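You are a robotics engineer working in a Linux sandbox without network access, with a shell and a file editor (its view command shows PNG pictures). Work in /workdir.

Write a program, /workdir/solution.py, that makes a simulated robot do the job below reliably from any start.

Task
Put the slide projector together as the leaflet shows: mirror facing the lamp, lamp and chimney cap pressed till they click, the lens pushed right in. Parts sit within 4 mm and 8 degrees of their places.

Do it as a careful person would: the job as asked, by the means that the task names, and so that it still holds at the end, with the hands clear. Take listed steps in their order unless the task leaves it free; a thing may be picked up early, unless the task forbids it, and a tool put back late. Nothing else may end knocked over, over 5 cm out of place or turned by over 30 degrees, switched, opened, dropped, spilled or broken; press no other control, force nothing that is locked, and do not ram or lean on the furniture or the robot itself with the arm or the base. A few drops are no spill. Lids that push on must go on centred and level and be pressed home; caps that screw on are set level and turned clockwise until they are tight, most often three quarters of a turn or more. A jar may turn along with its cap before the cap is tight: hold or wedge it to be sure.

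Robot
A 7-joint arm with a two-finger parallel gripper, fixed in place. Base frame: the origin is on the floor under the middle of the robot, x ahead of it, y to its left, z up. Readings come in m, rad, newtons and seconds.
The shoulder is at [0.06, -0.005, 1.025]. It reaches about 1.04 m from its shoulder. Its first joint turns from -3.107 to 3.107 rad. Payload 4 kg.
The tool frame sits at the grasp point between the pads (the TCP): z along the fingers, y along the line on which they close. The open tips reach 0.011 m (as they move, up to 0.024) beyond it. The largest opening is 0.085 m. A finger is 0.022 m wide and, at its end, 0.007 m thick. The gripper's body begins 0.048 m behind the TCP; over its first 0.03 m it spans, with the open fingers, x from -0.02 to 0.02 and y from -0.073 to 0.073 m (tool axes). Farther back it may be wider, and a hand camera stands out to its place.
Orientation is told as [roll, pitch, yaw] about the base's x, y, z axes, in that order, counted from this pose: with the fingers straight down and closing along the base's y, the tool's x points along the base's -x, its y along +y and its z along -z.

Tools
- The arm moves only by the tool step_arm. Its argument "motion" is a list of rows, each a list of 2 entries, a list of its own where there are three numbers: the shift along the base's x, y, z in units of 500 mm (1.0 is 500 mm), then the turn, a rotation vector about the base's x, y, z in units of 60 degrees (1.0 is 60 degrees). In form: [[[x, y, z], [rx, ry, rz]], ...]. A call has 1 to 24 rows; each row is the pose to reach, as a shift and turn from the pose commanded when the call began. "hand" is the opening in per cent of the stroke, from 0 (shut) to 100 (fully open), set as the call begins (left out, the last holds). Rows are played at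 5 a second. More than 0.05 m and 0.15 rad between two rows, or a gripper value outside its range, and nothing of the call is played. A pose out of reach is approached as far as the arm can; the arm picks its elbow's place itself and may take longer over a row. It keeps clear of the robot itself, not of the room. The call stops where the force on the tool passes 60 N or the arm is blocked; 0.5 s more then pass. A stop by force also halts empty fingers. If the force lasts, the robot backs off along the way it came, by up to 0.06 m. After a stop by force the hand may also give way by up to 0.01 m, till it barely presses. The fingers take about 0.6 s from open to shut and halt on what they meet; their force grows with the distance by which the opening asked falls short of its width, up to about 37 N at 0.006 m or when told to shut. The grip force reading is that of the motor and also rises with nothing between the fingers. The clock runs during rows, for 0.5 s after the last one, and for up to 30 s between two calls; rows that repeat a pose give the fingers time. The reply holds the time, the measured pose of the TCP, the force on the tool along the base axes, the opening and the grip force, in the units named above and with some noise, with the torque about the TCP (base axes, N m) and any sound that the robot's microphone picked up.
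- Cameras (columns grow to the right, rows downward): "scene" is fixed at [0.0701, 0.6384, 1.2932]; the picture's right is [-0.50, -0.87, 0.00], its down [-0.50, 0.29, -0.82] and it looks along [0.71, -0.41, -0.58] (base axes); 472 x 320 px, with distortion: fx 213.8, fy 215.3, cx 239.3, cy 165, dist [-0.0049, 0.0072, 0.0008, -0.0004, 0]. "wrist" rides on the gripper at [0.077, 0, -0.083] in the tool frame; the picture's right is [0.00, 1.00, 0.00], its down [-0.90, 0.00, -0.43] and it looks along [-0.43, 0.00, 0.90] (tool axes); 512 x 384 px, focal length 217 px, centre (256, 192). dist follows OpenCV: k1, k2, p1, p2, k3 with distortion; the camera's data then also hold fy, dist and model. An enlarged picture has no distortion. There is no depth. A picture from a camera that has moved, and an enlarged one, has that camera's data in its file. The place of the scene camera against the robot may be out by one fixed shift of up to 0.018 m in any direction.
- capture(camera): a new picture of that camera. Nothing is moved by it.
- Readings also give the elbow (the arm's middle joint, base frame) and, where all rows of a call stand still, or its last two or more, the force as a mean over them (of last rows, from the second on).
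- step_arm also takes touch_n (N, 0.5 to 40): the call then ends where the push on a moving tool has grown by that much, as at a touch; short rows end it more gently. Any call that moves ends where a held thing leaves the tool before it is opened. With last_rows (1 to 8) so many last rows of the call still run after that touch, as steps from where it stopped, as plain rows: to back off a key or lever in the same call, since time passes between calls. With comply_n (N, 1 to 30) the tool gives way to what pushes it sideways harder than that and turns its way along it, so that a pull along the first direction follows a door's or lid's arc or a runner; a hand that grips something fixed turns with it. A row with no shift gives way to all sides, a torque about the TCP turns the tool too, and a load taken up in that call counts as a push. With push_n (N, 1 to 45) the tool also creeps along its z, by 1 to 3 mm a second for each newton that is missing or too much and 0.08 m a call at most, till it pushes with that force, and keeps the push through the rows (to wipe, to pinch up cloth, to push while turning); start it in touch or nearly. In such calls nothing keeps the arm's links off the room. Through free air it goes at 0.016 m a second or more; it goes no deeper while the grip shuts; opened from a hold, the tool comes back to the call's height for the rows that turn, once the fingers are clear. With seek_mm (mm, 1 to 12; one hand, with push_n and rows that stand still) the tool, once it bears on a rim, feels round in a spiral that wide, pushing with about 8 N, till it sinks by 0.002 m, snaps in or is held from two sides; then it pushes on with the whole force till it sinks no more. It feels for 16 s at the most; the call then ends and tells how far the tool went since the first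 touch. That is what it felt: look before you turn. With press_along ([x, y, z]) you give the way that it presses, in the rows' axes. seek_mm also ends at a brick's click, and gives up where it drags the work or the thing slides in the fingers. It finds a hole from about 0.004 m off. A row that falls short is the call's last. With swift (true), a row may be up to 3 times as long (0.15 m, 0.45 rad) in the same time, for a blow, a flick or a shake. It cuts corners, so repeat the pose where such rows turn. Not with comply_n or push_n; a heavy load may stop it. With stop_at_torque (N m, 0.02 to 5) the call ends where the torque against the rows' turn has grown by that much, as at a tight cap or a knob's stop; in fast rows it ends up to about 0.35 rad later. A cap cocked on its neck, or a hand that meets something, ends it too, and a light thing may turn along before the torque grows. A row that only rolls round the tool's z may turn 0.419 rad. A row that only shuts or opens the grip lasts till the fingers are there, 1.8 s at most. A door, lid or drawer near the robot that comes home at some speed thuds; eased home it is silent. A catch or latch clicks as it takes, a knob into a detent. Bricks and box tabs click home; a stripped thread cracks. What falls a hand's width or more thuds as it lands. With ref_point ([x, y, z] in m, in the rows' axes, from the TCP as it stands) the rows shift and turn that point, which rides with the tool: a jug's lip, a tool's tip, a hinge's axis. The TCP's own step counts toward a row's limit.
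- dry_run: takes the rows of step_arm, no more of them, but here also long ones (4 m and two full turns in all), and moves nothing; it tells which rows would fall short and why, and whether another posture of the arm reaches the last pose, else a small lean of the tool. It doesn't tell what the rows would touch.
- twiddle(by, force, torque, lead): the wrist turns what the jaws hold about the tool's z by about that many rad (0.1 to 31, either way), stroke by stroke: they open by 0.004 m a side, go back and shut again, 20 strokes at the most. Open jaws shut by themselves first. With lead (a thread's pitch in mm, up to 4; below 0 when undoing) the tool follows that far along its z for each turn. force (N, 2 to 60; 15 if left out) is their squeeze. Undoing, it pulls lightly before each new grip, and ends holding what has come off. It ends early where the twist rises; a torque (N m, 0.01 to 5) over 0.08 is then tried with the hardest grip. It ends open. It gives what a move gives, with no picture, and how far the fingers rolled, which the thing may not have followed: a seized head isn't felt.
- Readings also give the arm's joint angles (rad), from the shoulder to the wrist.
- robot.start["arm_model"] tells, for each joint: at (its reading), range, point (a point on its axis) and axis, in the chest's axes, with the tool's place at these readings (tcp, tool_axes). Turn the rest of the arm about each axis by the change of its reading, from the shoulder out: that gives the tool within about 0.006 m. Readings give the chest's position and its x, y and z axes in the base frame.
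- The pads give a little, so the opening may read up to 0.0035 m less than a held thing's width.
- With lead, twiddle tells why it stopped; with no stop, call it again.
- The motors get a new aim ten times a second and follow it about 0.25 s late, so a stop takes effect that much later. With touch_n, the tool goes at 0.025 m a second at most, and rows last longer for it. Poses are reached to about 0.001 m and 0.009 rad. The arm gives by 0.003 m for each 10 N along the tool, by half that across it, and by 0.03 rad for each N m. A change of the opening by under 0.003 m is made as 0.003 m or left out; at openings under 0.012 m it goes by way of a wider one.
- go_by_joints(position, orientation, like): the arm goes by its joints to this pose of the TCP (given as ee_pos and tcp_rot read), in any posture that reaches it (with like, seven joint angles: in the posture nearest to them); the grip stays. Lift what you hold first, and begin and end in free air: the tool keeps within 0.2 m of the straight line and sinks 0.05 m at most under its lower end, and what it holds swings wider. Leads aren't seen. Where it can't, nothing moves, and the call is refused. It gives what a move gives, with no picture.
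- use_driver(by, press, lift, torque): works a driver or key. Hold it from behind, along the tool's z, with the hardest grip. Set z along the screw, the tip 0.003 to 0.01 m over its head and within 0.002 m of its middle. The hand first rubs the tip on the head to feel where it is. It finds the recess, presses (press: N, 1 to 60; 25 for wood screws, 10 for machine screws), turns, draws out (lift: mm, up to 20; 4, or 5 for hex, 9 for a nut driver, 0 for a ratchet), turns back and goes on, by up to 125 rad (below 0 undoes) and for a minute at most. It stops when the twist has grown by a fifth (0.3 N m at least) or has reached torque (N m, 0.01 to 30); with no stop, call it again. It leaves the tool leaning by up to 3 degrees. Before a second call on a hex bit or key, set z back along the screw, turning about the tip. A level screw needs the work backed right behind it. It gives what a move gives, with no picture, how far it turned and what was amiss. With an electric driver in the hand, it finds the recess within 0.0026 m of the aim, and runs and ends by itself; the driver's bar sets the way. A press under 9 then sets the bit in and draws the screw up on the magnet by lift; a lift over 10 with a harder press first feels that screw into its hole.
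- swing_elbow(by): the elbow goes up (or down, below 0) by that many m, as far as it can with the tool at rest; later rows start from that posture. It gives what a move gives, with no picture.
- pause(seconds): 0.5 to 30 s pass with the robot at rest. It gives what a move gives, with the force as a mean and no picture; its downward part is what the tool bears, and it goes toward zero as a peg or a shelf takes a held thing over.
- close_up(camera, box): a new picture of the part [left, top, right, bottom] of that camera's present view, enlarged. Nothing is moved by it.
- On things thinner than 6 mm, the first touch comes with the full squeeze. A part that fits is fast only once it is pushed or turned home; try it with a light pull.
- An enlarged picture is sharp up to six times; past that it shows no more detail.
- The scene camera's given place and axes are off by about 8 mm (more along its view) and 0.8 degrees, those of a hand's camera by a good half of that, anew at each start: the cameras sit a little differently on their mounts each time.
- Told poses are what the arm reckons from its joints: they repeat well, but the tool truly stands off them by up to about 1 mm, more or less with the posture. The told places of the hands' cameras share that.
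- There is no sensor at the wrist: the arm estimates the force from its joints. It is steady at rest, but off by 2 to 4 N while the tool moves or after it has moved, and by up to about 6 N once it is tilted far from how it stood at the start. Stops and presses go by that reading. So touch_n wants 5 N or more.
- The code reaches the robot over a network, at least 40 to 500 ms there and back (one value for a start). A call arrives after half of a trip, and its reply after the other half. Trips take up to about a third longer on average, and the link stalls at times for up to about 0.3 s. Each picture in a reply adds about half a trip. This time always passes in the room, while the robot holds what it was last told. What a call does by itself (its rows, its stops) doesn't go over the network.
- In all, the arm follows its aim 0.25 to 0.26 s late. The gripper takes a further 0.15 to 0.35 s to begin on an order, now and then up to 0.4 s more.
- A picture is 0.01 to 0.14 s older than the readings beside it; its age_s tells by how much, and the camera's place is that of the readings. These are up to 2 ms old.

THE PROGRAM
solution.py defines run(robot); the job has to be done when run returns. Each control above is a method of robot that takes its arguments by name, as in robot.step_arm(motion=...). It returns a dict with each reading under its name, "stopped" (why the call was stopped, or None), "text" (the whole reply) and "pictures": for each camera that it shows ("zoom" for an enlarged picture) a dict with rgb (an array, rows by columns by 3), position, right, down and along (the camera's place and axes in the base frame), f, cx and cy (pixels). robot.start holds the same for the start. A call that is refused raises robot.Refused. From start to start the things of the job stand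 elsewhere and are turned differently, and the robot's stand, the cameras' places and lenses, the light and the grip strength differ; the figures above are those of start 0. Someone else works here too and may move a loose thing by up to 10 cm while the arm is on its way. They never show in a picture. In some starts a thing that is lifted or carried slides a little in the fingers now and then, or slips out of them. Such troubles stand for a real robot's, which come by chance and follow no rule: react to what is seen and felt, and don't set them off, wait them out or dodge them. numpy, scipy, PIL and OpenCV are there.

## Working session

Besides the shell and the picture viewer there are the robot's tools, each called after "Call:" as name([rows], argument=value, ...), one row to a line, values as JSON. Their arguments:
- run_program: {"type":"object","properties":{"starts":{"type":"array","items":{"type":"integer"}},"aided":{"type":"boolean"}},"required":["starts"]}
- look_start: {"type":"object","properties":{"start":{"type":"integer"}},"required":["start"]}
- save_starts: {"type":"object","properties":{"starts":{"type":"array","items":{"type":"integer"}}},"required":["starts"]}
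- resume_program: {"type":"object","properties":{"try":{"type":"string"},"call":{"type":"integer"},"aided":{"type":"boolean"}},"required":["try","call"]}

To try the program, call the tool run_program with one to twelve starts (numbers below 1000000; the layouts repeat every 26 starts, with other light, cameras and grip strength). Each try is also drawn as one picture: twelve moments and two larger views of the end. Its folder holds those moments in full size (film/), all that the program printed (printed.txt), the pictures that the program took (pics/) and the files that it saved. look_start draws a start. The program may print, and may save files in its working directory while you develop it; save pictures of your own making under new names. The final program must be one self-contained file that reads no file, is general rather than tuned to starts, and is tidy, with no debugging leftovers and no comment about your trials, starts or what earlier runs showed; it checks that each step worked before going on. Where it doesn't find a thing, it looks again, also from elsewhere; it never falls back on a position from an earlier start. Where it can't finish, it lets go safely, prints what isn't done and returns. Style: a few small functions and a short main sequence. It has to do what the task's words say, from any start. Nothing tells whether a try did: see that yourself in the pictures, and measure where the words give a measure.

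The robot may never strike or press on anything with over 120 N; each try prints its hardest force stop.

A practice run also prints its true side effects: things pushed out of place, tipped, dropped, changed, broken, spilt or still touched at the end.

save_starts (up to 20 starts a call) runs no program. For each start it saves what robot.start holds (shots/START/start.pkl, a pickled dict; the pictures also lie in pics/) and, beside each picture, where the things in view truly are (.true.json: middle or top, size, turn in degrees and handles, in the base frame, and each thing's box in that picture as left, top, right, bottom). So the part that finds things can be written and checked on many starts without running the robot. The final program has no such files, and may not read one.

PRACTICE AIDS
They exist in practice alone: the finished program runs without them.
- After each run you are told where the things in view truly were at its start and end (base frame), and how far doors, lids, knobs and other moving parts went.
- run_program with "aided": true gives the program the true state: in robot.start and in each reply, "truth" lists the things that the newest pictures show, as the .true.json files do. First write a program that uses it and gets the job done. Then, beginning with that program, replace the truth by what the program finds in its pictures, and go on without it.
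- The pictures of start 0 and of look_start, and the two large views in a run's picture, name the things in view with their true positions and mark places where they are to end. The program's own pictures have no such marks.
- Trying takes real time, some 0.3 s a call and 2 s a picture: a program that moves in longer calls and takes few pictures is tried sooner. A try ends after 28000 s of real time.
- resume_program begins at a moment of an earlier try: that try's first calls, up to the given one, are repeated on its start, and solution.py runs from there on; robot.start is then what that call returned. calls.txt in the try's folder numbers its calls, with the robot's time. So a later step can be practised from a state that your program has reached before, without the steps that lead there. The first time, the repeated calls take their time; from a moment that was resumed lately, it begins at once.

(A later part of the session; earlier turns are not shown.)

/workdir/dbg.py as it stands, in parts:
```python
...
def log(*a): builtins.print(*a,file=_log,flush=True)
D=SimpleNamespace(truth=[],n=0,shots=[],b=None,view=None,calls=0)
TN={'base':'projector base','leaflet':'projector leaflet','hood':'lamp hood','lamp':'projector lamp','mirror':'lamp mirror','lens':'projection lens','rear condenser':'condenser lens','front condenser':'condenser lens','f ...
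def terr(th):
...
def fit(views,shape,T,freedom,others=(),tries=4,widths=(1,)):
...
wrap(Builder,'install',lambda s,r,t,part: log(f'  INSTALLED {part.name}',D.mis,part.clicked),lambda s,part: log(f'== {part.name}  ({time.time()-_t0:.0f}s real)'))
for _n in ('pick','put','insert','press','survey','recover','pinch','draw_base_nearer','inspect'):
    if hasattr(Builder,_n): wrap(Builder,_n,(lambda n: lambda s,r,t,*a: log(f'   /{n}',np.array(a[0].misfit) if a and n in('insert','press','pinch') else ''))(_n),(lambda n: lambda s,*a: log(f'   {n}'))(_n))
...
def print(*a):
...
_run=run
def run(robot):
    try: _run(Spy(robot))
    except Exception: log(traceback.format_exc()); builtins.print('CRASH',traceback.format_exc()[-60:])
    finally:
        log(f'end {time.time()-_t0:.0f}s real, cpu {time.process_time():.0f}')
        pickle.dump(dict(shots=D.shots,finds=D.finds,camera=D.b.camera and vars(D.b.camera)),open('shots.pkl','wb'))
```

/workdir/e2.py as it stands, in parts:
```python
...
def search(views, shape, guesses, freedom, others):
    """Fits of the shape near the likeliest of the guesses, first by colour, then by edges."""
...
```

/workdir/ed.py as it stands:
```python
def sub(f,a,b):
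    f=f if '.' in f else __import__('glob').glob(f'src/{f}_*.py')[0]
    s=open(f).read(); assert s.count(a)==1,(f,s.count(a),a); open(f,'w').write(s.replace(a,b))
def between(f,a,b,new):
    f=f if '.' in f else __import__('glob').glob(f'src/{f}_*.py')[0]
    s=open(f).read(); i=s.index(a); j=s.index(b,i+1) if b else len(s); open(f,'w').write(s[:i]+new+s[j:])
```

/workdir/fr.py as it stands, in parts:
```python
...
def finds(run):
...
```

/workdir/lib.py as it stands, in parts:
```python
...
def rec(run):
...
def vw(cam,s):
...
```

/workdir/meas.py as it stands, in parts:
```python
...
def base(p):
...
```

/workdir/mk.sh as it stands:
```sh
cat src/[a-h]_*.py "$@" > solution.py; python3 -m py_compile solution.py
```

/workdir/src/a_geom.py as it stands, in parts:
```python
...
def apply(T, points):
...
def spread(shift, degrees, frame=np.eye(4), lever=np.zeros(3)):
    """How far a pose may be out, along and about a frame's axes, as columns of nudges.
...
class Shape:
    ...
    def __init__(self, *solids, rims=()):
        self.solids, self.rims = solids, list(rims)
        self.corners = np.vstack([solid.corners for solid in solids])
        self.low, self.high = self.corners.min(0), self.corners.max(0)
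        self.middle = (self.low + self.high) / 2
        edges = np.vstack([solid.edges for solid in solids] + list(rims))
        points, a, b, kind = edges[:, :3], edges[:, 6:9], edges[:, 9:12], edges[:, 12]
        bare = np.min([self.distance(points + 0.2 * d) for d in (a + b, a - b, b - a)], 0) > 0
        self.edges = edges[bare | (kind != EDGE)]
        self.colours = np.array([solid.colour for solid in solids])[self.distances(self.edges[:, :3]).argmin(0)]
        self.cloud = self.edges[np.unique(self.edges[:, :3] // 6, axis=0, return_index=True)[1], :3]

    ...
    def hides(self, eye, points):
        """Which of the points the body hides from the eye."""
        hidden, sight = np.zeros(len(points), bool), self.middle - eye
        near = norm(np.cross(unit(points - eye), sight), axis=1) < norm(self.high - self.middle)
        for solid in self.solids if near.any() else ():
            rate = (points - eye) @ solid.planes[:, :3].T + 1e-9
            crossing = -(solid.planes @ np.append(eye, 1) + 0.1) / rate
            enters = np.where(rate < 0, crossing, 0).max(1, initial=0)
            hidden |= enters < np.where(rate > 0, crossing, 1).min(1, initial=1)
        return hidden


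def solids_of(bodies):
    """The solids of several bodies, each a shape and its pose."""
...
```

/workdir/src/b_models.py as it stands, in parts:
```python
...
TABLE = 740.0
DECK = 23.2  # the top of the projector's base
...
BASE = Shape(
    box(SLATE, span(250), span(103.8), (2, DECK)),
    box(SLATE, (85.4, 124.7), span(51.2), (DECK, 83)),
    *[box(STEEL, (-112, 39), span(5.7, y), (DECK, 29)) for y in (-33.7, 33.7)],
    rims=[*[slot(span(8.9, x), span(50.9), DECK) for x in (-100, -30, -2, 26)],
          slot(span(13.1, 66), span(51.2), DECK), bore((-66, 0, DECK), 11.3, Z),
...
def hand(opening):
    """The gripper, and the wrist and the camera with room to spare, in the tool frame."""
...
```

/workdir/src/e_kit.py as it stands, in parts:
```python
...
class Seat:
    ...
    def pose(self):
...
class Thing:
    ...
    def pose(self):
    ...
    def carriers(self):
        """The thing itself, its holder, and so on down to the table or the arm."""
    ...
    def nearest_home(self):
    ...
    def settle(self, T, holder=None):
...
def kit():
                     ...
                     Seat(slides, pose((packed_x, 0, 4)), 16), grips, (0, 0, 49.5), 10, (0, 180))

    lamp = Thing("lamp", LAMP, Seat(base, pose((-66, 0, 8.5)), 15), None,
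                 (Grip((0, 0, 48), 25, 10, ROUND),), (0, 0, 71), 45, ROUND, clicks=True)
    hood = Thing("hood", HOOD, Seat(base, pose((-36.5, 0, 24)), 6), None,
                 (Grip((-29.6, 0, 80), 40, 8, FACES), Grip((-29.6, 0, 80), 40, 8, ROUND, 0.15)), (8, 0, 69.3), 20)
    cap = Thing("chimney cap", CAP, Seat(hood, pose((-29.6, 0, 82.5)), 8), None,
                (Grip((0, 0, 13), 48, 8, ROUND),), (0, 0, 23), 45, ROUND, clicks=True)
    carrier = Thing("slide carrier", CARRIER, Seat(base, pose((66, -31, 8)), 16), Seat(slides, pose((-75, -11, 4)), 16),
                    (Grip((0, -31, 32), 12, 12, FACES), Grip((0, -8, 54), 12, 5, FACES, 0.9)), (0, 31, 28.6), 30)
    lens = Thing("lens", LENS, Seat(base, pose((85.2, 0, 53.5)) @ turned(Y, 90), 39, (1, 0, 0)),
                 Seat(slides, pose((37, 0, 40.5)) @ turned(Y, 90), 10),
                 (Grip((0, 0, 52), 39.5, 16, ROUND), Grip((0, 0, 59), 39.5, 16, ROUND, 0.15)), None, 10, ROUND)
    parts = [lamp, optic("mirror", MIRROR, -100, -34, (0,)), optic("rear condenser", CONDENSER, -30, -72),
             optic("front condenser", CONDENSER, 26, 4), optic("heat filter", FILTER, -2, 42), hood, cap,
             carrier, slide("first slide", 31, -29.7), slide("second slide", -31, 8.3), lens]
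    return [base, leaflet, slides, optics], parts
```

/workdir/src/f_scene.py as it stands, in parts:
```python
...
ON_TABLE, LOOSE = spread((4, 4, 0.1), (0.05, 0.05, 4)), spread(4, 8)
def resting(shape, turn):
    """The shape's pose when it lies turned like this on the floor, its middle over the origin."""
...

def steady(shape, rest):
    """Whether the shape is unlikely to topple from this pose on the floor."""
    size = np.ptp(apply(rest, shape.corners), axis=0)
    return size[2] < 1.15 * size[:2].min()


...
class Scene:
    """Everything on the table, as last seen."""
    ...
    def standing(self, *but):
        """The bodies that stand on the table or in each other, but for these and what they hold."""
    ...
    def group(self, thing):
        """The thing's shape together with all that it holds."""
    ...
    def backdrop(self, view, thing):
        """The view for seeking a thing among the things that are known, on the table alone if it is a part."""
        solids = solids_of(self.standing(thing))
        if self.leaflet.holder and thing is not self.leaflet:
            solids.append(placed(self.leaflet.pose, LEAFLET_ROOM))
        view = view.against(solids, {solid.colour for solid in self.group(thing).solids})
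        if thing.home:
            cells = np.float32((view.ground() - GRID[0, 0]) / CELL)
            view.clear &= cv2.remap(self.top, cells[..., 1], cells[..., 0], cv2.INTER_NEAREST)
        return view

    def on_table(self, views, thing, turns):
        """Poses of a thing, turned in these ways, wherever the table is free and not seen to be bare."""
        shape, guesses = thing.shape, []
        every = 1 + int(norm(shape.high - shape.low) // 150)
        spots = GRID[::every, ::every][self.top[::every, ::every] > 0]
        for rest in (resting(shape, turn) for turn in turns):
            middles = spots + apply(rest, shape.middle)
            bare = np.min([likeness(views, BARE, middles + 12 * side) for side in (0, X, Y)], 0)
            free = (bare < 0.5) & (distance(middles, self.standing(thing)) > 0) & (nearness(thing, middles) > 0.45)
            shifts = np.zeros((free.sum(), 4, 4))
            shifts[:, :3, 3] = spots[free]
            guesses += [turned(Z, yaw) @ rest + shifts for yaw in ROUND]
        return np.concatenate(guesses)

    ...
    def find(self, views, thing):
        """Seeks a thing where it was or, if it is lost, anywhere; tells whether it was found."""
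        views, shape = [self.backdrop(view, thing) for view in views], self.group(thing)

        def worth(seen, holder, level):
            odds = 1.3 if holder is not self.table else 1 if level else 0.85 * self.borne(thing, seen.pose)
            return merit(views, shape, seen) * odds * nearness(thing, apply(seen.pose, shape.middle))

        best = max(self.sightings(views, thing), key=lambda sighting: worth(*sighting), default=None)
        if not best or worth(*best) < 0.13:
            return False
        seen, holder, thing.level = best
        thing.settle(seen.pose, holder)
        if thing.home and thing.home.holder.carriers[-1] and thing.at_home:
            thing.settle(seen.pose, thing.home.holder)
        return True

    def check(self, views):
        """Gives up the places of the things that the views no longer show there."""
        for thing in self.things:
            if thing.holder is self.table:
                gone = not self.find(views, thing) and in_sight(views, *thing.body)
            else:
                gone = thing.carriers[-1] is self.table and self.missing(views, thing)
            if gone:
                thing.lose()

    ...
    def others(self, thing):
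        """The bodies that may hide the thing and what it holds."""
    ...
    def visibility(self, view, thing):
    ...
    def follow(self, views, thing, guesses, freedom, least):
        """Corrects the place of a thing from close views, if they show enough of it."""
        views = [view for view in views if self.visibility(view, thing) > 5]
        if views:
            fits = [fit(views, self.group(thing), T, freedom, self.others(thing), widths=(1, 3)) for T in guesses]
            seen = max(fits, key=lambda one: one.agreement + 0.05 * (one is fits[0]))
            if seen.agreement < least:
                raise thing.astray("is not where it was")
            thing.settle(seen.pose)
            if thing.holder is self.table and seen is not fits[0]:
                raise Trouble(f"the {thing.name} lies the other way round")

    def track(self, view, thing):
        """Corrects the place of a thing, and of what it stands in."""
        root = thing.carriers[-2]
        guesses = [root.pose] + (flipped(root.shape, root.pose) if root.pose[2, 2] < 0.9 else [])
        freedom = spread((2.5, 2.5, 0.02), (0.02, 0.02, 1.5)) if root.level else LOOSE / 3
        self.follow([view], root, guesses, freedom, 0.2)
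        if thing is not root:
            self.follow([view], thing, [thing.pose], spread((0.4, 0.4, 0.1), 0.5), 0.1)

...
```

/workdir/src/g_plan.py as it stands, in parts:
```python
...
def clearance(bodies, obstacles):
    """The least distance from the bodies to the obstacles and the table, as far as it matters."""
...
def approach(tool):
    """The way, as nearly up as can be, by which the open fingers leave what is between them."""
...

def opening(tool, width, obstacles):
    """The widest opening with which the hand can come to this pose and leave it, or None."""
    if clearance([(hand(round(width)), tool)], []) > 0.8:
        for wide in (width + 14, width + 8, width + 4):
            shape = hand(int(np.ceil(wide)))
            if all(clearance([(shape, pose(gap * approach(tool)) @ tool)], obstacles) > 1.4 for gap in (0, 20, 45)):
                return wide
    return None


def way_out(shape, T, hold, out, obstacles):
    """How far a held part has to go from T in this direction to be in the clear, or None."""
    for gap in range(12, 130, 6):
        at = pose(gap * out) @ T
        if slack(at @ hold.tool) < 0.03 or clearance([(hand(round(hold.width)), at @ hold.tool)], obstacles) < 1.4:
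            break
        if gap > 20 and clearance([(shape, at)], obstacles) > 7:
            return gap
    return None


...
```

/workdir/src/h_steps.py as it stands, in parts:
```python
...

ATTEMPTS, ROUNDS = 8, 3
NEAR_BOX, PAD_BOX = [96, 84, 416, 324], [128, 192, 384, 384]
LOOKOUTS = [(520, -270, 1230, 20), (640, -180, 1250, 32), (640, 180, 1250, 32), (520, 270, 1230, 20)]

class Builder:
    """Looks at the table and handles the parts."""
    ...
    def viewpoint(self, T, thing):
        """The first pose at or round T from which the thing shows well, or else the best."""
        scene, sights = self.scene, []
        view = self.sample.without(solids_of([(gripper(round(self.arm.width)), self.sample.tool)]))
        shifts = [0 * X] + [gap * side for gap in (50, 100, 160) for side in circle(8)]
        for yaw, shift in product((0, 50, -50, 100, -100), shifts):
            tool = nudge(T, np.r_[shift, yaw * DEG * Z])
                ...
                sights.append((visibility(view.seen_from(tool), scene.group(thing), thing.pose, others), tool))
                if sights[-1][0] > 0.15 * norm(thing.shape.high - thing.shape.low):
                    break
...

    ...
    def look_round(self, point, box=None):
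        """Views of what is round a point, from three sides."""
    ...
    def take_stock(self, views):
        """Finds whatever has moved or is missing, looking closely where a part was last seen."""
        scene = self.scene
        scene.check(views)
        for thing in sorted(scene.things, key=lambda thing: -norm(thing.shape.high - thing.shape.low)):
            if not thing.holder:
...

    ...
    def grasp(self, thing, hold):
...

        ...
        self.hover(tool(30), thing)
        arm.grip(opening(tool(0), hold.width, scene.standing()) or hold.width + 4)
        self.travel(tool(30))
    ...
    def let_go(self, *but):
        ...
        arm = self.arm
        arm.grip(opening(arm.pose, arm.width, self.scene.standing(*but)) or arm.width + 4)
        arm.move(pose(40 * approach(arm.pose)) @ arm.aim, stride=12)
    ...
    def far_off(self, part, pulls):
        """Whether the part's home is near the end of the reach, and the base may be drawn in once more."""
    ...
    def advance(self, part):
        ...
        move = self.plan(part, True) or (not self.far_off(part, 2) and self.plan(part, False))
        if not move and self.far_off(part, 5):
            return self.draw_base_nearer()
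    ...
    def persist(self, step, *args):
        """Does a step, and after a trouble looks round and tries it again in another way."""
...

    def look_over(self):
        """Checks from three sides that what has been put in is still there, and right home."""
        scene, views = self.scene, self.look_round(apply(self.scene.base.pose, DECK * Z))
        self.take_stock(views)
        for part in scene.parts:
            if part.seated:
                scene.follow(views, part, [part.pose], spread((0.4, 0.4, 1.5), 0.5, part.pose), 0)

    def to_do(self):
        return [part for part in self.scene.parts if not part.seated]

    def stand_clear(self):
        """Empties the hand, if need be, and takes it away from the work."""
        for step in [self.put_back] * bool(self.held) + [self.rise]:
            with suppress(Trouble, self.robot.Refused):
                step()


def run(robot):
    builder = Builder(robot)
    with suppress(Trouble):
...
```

```bash
cd /workdir && cat > t9.py <<'E'
# sequential replay of the base tracking: t9.py VARIANTS RUN...
from lib import *
def scenes(run):
    shots,cam=rec(run)
    for s in shots:
        if not any(f[0]=='base' for f in s.get('fits',[])) or 'things' not in s: continue
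        tr=[t for t in s['truth'] if t['name']=='projector base']
        if not tr: continue
        cam.mount=s['mount']; v=vw(cam,s); sc=Scene(); P={t.name:t for t in sc.things}; P['table']=sc.table; P['arm']=SimpleNamespace(pose=np.eye(4))
        for t in sc.things: t.holder=None
        for n,(T,h) in s['things'].items():
            P[n].holder=P[h]; P[n].place=T if h in('arm','table') else inv(s['things'][h][0])@T
            if P[n].home and P[n].entered and n not in('hood','slide carrier'): P[n].place=P[n].nearest_home.place
        yield s,v,sc,[f for f in s['fits'] if f[0]=='base'][0],tr[0]
V={'0':(0,2.5,1.5,(1,3)),'1':(0,1.2,.6,(1,3,6)),'2':(1,2.5,1.5,(1,3)),'3':(1,1.2,.6,(1,3,6))}
for run in sys.argv[2:]:
    L=list(scenes(run)); o=run[1:].replace('_start','/')
    for k in sys.argv[1]:
        own,a,b,w=V[k]; T=L[0][3][1]; E=[]; last=None; A=[]
        for s,v,sc,f,tr in L:
            if last is not None and norm(np.array(tr['centre'])-last)>0.012: T=f[2]
            last=np.array(tr['centre']); base=sc.base; base.place=T
            ot=sc.others(base)+([p.body for p in sc.parts if base in p.carriers[:-1]] if own else []); sh=BASE if own else sc.group(base)
            if visibility(v,sh,T,ot)>5:
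                r=fit([v],sh,T,spread((a,a,.02),(.02,.02,b)),ot,widths=w); T=r.pose; A.append(r.agreement)
            E.append([*(T[:2,3]-last[:2]*1e3),(np.degrees(np.arctan2(T[1,0],T[0,0]))-tr['yaw']+180)%360-180])
        E=np.array(E); d=E-np.median(E,0); e=np.hypot(d[:,0],d[:,1])+abs(d[:,2])*1.2
        o+=f' | V{k} {e.mean():.2f} >2:{(e>2).sum()} >3:{(e>3).sum()} ag {min(A):.2f}'
    print(o,len(L),flush=True)
E
(timeout 560 python3 t9.py 0123 032_start26 032_start45 032_start42 032_start30 031_start10 > o1.txt 2>&1 &) ; timeout 560 python3 t9.py 0123 031_start22 031_start20 031_start21 031_start6 031_start18; sleep 10; cat o1.txt
```

```text
31/22 | V0 1.33 >2:12 >3:4 ag 0.28 | V1 1.17 >2:9 >3:1 ag 0.28 | V2 1.28 >2:11 >3:4 ag 0.31 | V3 1.33 >2:13 >3:4 ag 0.33 50
31/20 | V0 0.86 >2:2 >3:1 ag 0.36 | V1 0.83 >2:2 >3:1 ag 0.36 | V2 0.93 >2:5 >3:1 ag 0.38 | V3 0.82 >2:4 >3:1 ag 0.38 39
31/21 | V0 0.95 >2:4 >3:1 ag 0.39 | V1 0.90 >2:4 >3:1 ag 0.39 | V2 0.91 >2:4 >3:1 ag 0.37 | V3 0.84 >2:3 >3:1 ag 0.37 21
31/6 | V0 0.88 >2:7 >3:1 ag 0.34 | V1 0.85 >2:5 >3:1 ag 0.34 | V2 1.13 >2:9 >3:4 ag 0.34 | V3 1.04 >2:7 >3:3 ag 0.31 52
31/18 | V0 0.89 >2:4 >3:1 ag 0.40 | V1 0.79 >2:3 >3:0 ag 0.40 | V2 0.98 >2:6 >3:2 ag 0.39 | V3 0.78 >2:4 >3:0 ag 0.38 44
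32/26 | V0 1.22 >2:11 >3:8 ag 0.27 | V1 0.97 >2:6 >3:5 ag 0.24 | V2 0.89 >2:3 >3:1 ag 0.36 | V3 0.80 >2:2 >3:1 ag 0.36 46
32/45 | V0 0.79 >2:1 >3:0 ag 0.36 | V1 0.70 >2:1 >3:0 ag 0.37 | V2 0.83 >2:0 >3:0 ag 0.33 | V3 0.80 >2:1 >3:0 ag 0.33 41
32/42 | V0 0.73 >2:3 >3:0 ag 0.29 | V1 0.70 >2:1 >3:0 ag 0.29 | V2 0.51 >2:1 >3:0 ag 0.49 | V3 0.49 >2:1 >3:0 ag 0.49 35
32/30 | V0 0.82 >2:2 >3:1 ag 0.31 | V1 0.72 >2:0 >3:0 ag 0.30 | V2 0.73 >2:3 >3:0 ag 0.36 | V3 0.66 >2:2 >3:0 ag 0.36 40
31/10 | V0 0.69 >2:3 >3:0 ag 0.36 | V1 0.61 >2:2 >3:0 ag 0.36 | V2 0.73 >2:3 >3:0 ag 0.37 | V3 0.70 >2:3 >3:2 ag 0.36 41
```

```bash
cd /workdir && awk '/== rear cond/{f=1} /== front/{f=0} f' runs/032_start49/log.txt | sed 's/ J \[[^]]*\]//' > a.txt; grep -m1 -B9 "TROUBLE" a.txt | cut -c1-140; grep "find rear\|plan\|TROUBLE\|hold rear\|seen rear\|/insert\|draw_base_nearer$" a.txt | cut -c1-130 | uniq | tail -n +4 | head -48
```

```text
      fit 0.67 [-0.2  0.2 -0.   0.2  0.1  0.4] 140 rear condenser
    seen rear condenser err [-0.2  1.   0.1] yaw 0.1 tilt 0.3/0 0.1s
  #70 167.0s 3 touch_n=10 [665.9 320.8 809.4] [ -1.  15. -90.] F [-0.8  0.2  2.8] w 63.6
  #71 169.1s 2 hand=0.0 [666.  320.8 809.6] [ -1.  15. -90.] F [-0.3  0.   2.8] w 50.0
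  #72 171.4s 5 [665.8 321.1 835.8] [ -1.  15. -90.] F [0.5 0.4 1.5] w 49.2
   /pick 
   put
  #73 174.5s 11 [738.  184.6 913.5] [  -0.    8. -141.] F [1.  0.8 0.2] w 49.2
  #74 176.5s 11 [799.9  66.4 914.9] [  1.  12. 174.] F [0.2 0.4 1.1] w 31.6 stopped in row 8: the held thing left the tool; the commanded po
  !! TROUBLE the arm stopped: stopped in row 8: the held thing left the tool; the commanded pose is now the measured one
  !! TROUBLE the arm stopped: stopped in row 8: the held thing left the tool; the commanded pose is now the measured one
    find rear condenser 1 True 0.42 LOOSE err [ 0.4  0.4 -0.5] yaw 0.2 tilt 90.0/90 14.7s
   plan rear condenser True None 0.2s
   draw_base_nearer
    seen rear condenser err [-0.1 -0.2  0.8] yaw -0.1 tilt 90.3/90 0.5s
   plan rear condenser True None 0.2s
   draw_base_nearer
   plan rear condenser True None 0.2s
   plan rear condenser False None 0.3s
   draw_base_nearer
   plan rear condenser True None 0.2s
   plan rear condenser False None 0.2s
   draw_base_nearer
   plan rear condenser True None 0.2s
   plan rear condenser False None 0.2s
   draw_base_nearer
   plan rear condenser True None 0.2s
   plan rear condenser False None 0.2s
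  !! TROUBLE the rear condenser cannot be brought home from where it is
    find rear condenser 1 True 0.42 LOOSE err [ 0.9  0.4 -1.5] yaw -94.3 tilt 90.0/90 15.1s
   plan rear condenser True None 0.2s
   plan rear condenser False None 0.2s
  !! TROUBLE the rear condenser cannot be brought home from where it is
    find rear condenser 1 True 0.49 LOOSE err [ 0.9  0.3 -1.2] yaw -22.6 tilt 89.4/90 15.8s
   plan rear condenser True None 0.2s
   plan rear condenser False None 0.2s
  !! TROUBLE the rear condenser cannot be brought home from where it is
    find rear condenser 1 True 0.45 LOOSE err [ 1.1  0.5 -1.8] yaw -47.7 tilt 89.5/90 15.5s
   plan rear condenser True None 0.2s
   plan rear condenser False None 0.3s
  !! TROUBLE the rear condenser cannot be brought home from where it is
    find rear condenser 1 True 0.47 LOOSE err [ 1.2  0.7 -1.7] yaw -67.8 tilt 89.6/90 15.0s
   plan rear condenser True None 0.2s
   plan rear condenser False None 0.2s
  !! TROUBLE the rear condenser cannot be brought home from where it is
    find rear condenser 1 True 0.44 level err [ 0.4  0.1 -0.1] yaw 106.7 tilt 90.0/90 15.3s
   plan rear condenser True None 0.1s
   plan rear condenser False (49.3, 1.45, array([-1. ,  0. ,  0.3]), 'table', np.float64(9.85)) 2.5s
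    seen rear condenser err [ 1.3  0.4 -0.1] yaw 109.2 tilt 90.0/90 0.7s
    seen rear condenser err [ 1.6  0.2 -0.1] yaw 112.2 tilt 90.0/90 0.7s
    seen rear condenser err [ 0.6 -0.1 -0.1] yaw 108.7 tilt 90.0/90 0.7s
    hold rear condenser slid [-1.9  0.  -0.1] err [1.  0.1 1. ] ] yaw -68.0 tilt 90.9/90
    hold rear condenser slid [-1.7 -0.4  0.7] err [ 0.9  0.5 -0. ] 3] yaw 23.5 tilt 89.3/89
   /insert [278.4 -39.8 112.5]
   plan rear condenser True None 0.7s
   plan rear condenser False (49.3, 1.15, array([-0.7,  0. , -0.7]), 'base', np.float64(4.34)) 0.1s
    seen rear condenser err [ 1.   1.1 -0.2] yaw -178.9 tilt 90.0/90 0.7s
    seen rear condenser err [ 1.   1.1 -0.2] yaw -177.6 tilt 90.0/90 0.7s
```

```bash
cd /workdir && cat > wd.py <<'E'
import sys,glob,re,numpy as np
allc=[]
for f in sorted(sum([glob.glob(f'runs/{r}*/log.txt') for r in sys.argv[1:]],[])):
    name=''; W=None
    for l in open(f):
        if l.startswith('=='): name=l[3:12]
        if l.strip()=='pick': W=[]; st=0; slid=''
        if W is None: continue
        m=re.search(r' w (\d+\.\d)',l)
        if m and 'hand=0.0' in l: st=1
        if m and st: W.append(float(m.group(1)))
        h=re.search(r'slid (\[.*?\])',l)
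        if h: slid=h.group(1)
        if l.strip()=='insert' or 'TROUBLE' in l:
            if len(W)>1:
                d=np.array(W)-W[0]; allc.append(d[1])
                big=slid and max(abs(float(x)) for x in slid[1:-1].split())>9
                if abs(d).max()>0.35 or big: print(f.split('/')[1][1:].replace('_start','/'),name,W[0],d[1:].round(1),slid,'TROUBLE' in l and l[13:60].strip() or '')
            W=None
print(len(allc),np.std(allc))
E
python3 wd.py 026 028 031 032 | cut -c1-150
```

```text
26/1 mirror  ( 50.0 [  0. -50.]  the arm stopped: stopped in row 4: the held thi
26/18 heat filt 49.9 [0. 0. 0. 0. 0.] [-2.  -1.4 11.1] 
26/22 front con 50.0 [-15.6]  the arm stopped: stopped in row 5: the held thi
26/6 front con 50.1 [-28.5]  the arm stopped: stopped in row 5: the held thi
26/7 lamp  (16 24.8 [  0.  -24.8]  the arm stopped: stopped in row 5: the held thi
26/7 hood  (47 42.1 [  0.  -42.1]  the arm stopped: stopped in row 4: the held thi
28/10 second sl 2.7 [-2.7]  the arm stopped: stopped in row 5: the held thi
28/15 first sli 2.7 [-2.7]  the arm stopped: stopped in row 5: the held thi
28/15 second sl 3.1 [-0.4 -0.4 -0.4 -0.4] [ 2.3 -1.6 -0.6] 
28/20 lamp  (15 25.0 [-0.7  0.3  0.3  0.3  0.3] [-11.9   0.1  10.6] 
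28/8 second sl 2.7 [-2.7]  the arm stopped: stopped in row 5: the held thi
31/1 lamp  (17 24.8 [ 0.   0.   0.  -0.5 -0.5 -0.5 -0.5] [-1.   0.1  1.2] 
31/10 rear cond 50.0 [0. 0. 0. 0.] [-4.2  0.8 12.2] 
31/15 mirror  ( 50.0 [0. 0. 0. 0.] [ 1.1  0.4 13.9] 
31/15 rear cond 50.0 [0. 0. 0. 0.] [ 1.1 -0.3 23. ] 
31/18 lamp  (16 24.8 [ 0.  -0.4 -0.4 -0.4 -0.4 -0.4] [ 0.9 -1.6  1.3] 
31/20 lamp  (14 25.0 [ 0.   0.  -0.7 -0.7] [ 0.5  0.1 -0.6] 
31/6 front con 50.1 [  0.  -50.1]  the arm stopped: stopped in row 4: the held thi
31/6 chimney c 47.6 [ 0.  -0.8 -0.8 -0.8] [13.3 -0.6  0.1] 
31/6 chimney c 48.0 [0. 0. 0. 0.] [  5.4  -0.4 -10.7] 
31/7 chimney c 47.6 [ 0.  -0.5 -0.5 -0.5] [ 0.6 -0.5 -0.1] 
32/26 hood  (10 47.6 [14.5 14.5]  the hood is not between the fingers
32/28 slide car 12.1 [0. 0. 0. 0.] [-1.6 -0.4 14.6] 
32/30 lens  (81 39.7 [-1.7 -1.7 -1.7 -1.7] [-2.5  0.6 15.6] 
32/44 lens  (93 40.0 [ 0.  -0.5 -0.5 -0.5 -0.5] [ 0.4  0.6 -0.5] 
32/47 heat filt 50.0 [0. 0. 0. 0. 0. 0.] [-1.   0.6  9.1] 
32/49 rear cond 50.0 [ -0.8  -0.8 -18.4]  the arm stopped: stopped in row 8: the held thi
499 1.6069063018296956
```

```bash
cd /workdir && cat > e10.py <<'E'
from ed import *
between('g','def opening(','def way_out(','''def openings(width):
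    """The openings to try round this width, the widest first. The jaws would overshoot a small one."""
    return [max(width + extra, 16) for extra in (14, 8, 4)]


def opening(tool, width, obstacles):
    """The widest opening with which the hand can come to this pose and leave it, or None."""
    if clearance([(hand(round(width)), tool)], []) > 0.8:
        for wide in openings(width):
            shape = hand(int(np.ceil(wide)))
            if all(clearance([(shape, pose(gap * approach(tool)) @ tool)], obstacles) > 1.4 for gap in (0, 20, 45)):
                return wide
    return None


''')
sub('h','or hold.width + 4)','or openings(hold.width)[-1])')
sub('h','or arm.width + 4)','or openings(arm.width)[-1])')
sub('f','''            fits = [fit(views, self.group(thing), T, freedom, self.others(thing), widths=(1, 3)) for T in guesses]
''','''            fits = [fit(views, self.group(thing), T, freedom, self.others(thing), 3, (1, 3, 6)) for T in guesses]
''')
sub('f','''        freedom = spread((2.5, 2.5, 0.02), (0.02, 0.02, 1.5)) if root.level else LOOSE / 3
''','''        freedom = spread((1.2, 1.2, 0.02), (0.02, 0.02, 160 / root.shape.size)) if root.level else LOOSE / 4
''')
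sub('a','''        self.middle = (self.low + self.high) / 2
''','''        self.middle, self.size = (self.low + self.high) / 2, norm(self.high - self.low)
''')
sub('a','< norm(self.high - self.middle)','< self.size / 2')
sub('f','1 + int(norm(shape.high - shape.low) // 150)','1 + int(shape.size // 150)')
sub('h','0.15 * norm(thing.shape.high - thing.shape.low)','0.15 * thing.shape.size')
sub('h','key=lambda thing: -norm(thing.shape.high - thing.shape.low)','key=lambda thing: -thing.shape.size')
sub('f','def steady(','''def levelled(shape, T):
    """The nearest pose in which the shape rests on the table."""
    up = max([*T[:3, :3].T, *-T[:3, :3].T], key=lambda axis: axis[2])
    return pose((*apply(T, shape.middle)[:2], TABLE)) @ resting(shape, pose(turn=np.cross(up, Z)) @ pose(turn=T[:3, :3]))


def steady(''')
between('f','        seen, holder, thing.level = best','    def check(','''        (T, *_), holder, thing.level = best
        if not thing.level and norm(shape.corners - apply(inv(T) @ levelled(shape, T), shape.corners), axis=1).max() < 3.5:
            T, thing.level = levelled(shape, T), True
        thing.settle(T, holder)
        if thing.home and thing.home.holder.carriers[-1] and thing.at_home:
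            thing.settle(T, thing.home.holder)
        return True

''')
sub('f','''        solids = solids_of(self.standing(thing))
''','''        lost = [part.body for part in self.parts if part.lost and part.shape.size < thing.shape.size]
        solids = solids_of(self.standing(thing) + lost)
''')
between('h','    def look_over(self):','    def stand_clear(','''    def look_over(self):
        """Checks from three sides that what has been put in is still there, and right home."""
        scene, views = self.scene, self.look_round(apply(self.scene.base.pose, DECK * Z))
        self.take_stock(views)
        for part in scene.parts:
            if part.holder is part.home.holder:
                home = part.nearest_home.pose
                scene.follow(views, part, [home], spread((0.5, 0.5, 1.2), 0.8, home), 0)

    def assemble(self, parts):
        """Puts in those of the parts that are not home, till a look over the work finds that all are."""
        for _ in range(ROUNDS):
            for part in parts:
                if not part.seated:
                    self.persist(self.install, part)
            self.persist(self.look_over)
            if all(part.seated for part in parts):
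                break

''')
between('h','def run(robot):',None,'''def run(robot):
    builder = Builder(robot)
    parts = builder.scene.parts
    with suppress(Trouble):
        builder.persist(builder.get_bearings)
        for count in STAGES:
            builder.assemble(parts[:count])
    builder.stand_clear()
    left = ", ".join(part.name for part in parts if not part.seated)
    print(f"Not in place: {left}." if left else "The projector is put together.")
''')
sub('h','ATTEMPTS, ROUNDS = 8, 3\n','ATTEMPTS, ROUNDS = 8, 3\nSTAGES = 5, 7, 8, 11  # after how many parts the work is looked over\n')
sub('h','self.far_off(part, 5):','self.far_off(part, 5 if self.whim else 2):')
sub('dbg.py',"for _n in ('pick',","for _n in ('look_over','pick',")
E
python3 e10.py && sh mk.sh dbg.py && cat > t8.py <<'E'
from fr import *
# replays the last look-over
for run in sys.argv[1:]:
    L=[f for f in finds(run) if f[0]=='base']; n=[i for i,f in enumerate(L) if len(f[3]()[1])==3][0 if run.endswith('26') else -1]; sc,views,th,tr=L[n][3](); sc.find(views,th); o=''
    for p in sc.parts:
        if p.holder is p.home.holder:
            home=p.nearest_home.pose; old=p.place; sc.follow(views,p,[home],spread((.5,.5,1.2),.8,home),0)
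            if p.place is not old: o+=f' {p.name[:3]}(%.1f,%.1f,%.0f)'%p.misfit+('' if p.seated else '!!')
    print(run[4:],o,flush=True)
E
(python3 t8.py 031_start14 032_start26 032_start44 032_start45 032_start28 032_start30 031_start22 > o1.txt 2>&1 &) ; python3 t8.py 032_start39 032_start38 032_start47 032_start49 032_start35 032_start40 031_start1; sleep 8; cat o1.txt
```

```text
start39  hoo(0.1,-0.1,0) chi(0.5,-0.4,1) sli(0.4,-0.3,1) fir(0.2,-0.7,0) sec(0.2,-0.1,0) len(1.1,-0.2,1)
start38  hoo(0.3,-0.0,0) chi(0.1,0.0,0) sli(0.7,0.0,1) fir(0.5,-0.7,0) sec(0.1,-0.1,0) len(1.0,0.0,1)
start47  hoo(0.9,-0.0,0) chi(0.2,-0.0,0) sli(0.4,-0.3,0) fir(0.2,-0.1,0) sec(0.1,-0.3,0) len(0.9,-0.1,2)
start49  hoo(0.5,-0.4,1) chi(0.4,-0.2,1) sli(0.3,-0.5,0) fir(0.1,0.2,0) sec(0.5,-0.6,0) len(0.2,-0.3,0)
start35  hoo(0.8,-0.3,0) chi(0.2,-0.2,0) sli(0.5,-0.5,1) fir(0.3,-0.7,1) sec(0.0,-0.0,0) len(1.1,-0.1,1)
start40  hoo(0.3,-0.3,0) chi(0.2,-0.2,1) sli(0.9,-0.4,0) fir(0.2,-0.4,0) sec(0.2,-0.2,0) len(0.6,0.2,1)
start1  hoo(0.5,0.1,0) chi(0.2,-0.6,0) sli(0.8,-0.5,0) fir(0.1,0.3,0) sec(0.4,-0.1,1) len(0.1,-0.2,0)
start14  hoo(0.4,0.4,0) chi(0.1,-0.2,0) sli(0.3,-0.5,0) fir(0.2,-0.1,0) sec(0.2,-0.1,0) len(0.9,3.5,1)!!
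start26  hoo(0.7,-0.1,0) chi(0.3,-0.0,0) sli(0.4,0.2,0) fir(0.6,-1.2,1) sec(0.1,0.1,1) len(0.9,1.3,1)
start44  hoo(0.2,0.3,0) chi(0.0,-0.1,0) sli(0.6,-0.1,1) fir(0.1,-0.0,0) sec(0.1,-0.1,0) len(1.1,0.5,3)
start45  hoo(0.2,0.5,0) chi(0.3,-0.5,0) sli(0.4,-0.2,1) fir(0.3,0.0,0) sec(0.3,0.8,1) len(0.5,-0.1,1)
start28  hoo(0.5,-0.6,0) chi(0.2,-0.5,0) sli(0.6,-0.8,0) fir(0.3,-0.3,0) sec(0.1,-0.2,0) len(0.3,0.1,0)
start30  hoo(0.5,-0.4,0) chi(0.1,-0.4,0) sli(0.5,0.5,1) fir(1.0,-0.9,1) sec(0.1,0.0,0) len(0.5,-0.5,0)
start22  hoo(1.1,-0.3,0) chi(0.3,-0.2,0) sli(0.6,-0.1,1) fir(0.5,-0.6,1) sec(0.1,-0.1,0) len(0.9,-0.4,1)
```

```bash
cd /workdir; ls; wc -l src/*.py solution.py; cat mk.sh; ls runs | tail -20
```

```text
__pycache__
a.txt
ag.py
be.py
cl.py
cm.py
col.py
col2.py
cr.py
data.py
dbg.py
dbg1.py
dm.py
drop.py
e1.py
e10.py
e2.py
e3.py
e4.py
e5.py
e6.py
e7.py
e8.py
e9.py
ed.py
fr.py
grip0.py
hx.py
ih.py
ih0.pkl
ih1.pkl
kin.py
le.py
le2.py
lg.sh
lib.py
lib0.py
lib1.py
m1.png
m14.png
m2.png
m32.png
mb.png
mc.png
meas.py
meas2.py
meas3.py
meas4.py
meas5.py
meas6.py
meas7.py
meas8.py
meas9.py
mh.png
mk.sh
ml.png
mo.png
mont.py
mount13.pkl
ms.png
o1.txt
o2.txt
ortho.py
pa.txt
pb.txt
pics
pt.py
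runs
shots
sk.py
solution.py
src
start0
sv.py
t1.py
t2.py
t3.py
t3b.py
t4.py
t5.py
t6.py
t7.py
t8.py
t9.py
tab.py
tab2.py
tab3.py
v0.pkl
v1.pkl
vis0.py
vt.py
wd.py
z1.py
z2.py
z3.py
   217 src/a_geom.py
    76 src/b_models.py
   308 src/c_vision.py
   125 src/d_arm.py
   171 src/e_kit.py
   222 src/f_scene.py
   144 src/g_plan.py
   418 src/h_steps.py
  1781 solution.py
  3462 total
cat src/[a-h]_*.py "$@" > solution.py; python3 -m py_compile solution.py
031_start15
031_start18
031_start20
031_start21
031_start22
031_start6
031_start7
031_start8
032_start26
032_start28
032_start30
032_start35
032_start38
032_start39
032_start40
032_start42
032_start44
032_start45
032_start47
032_start49
```

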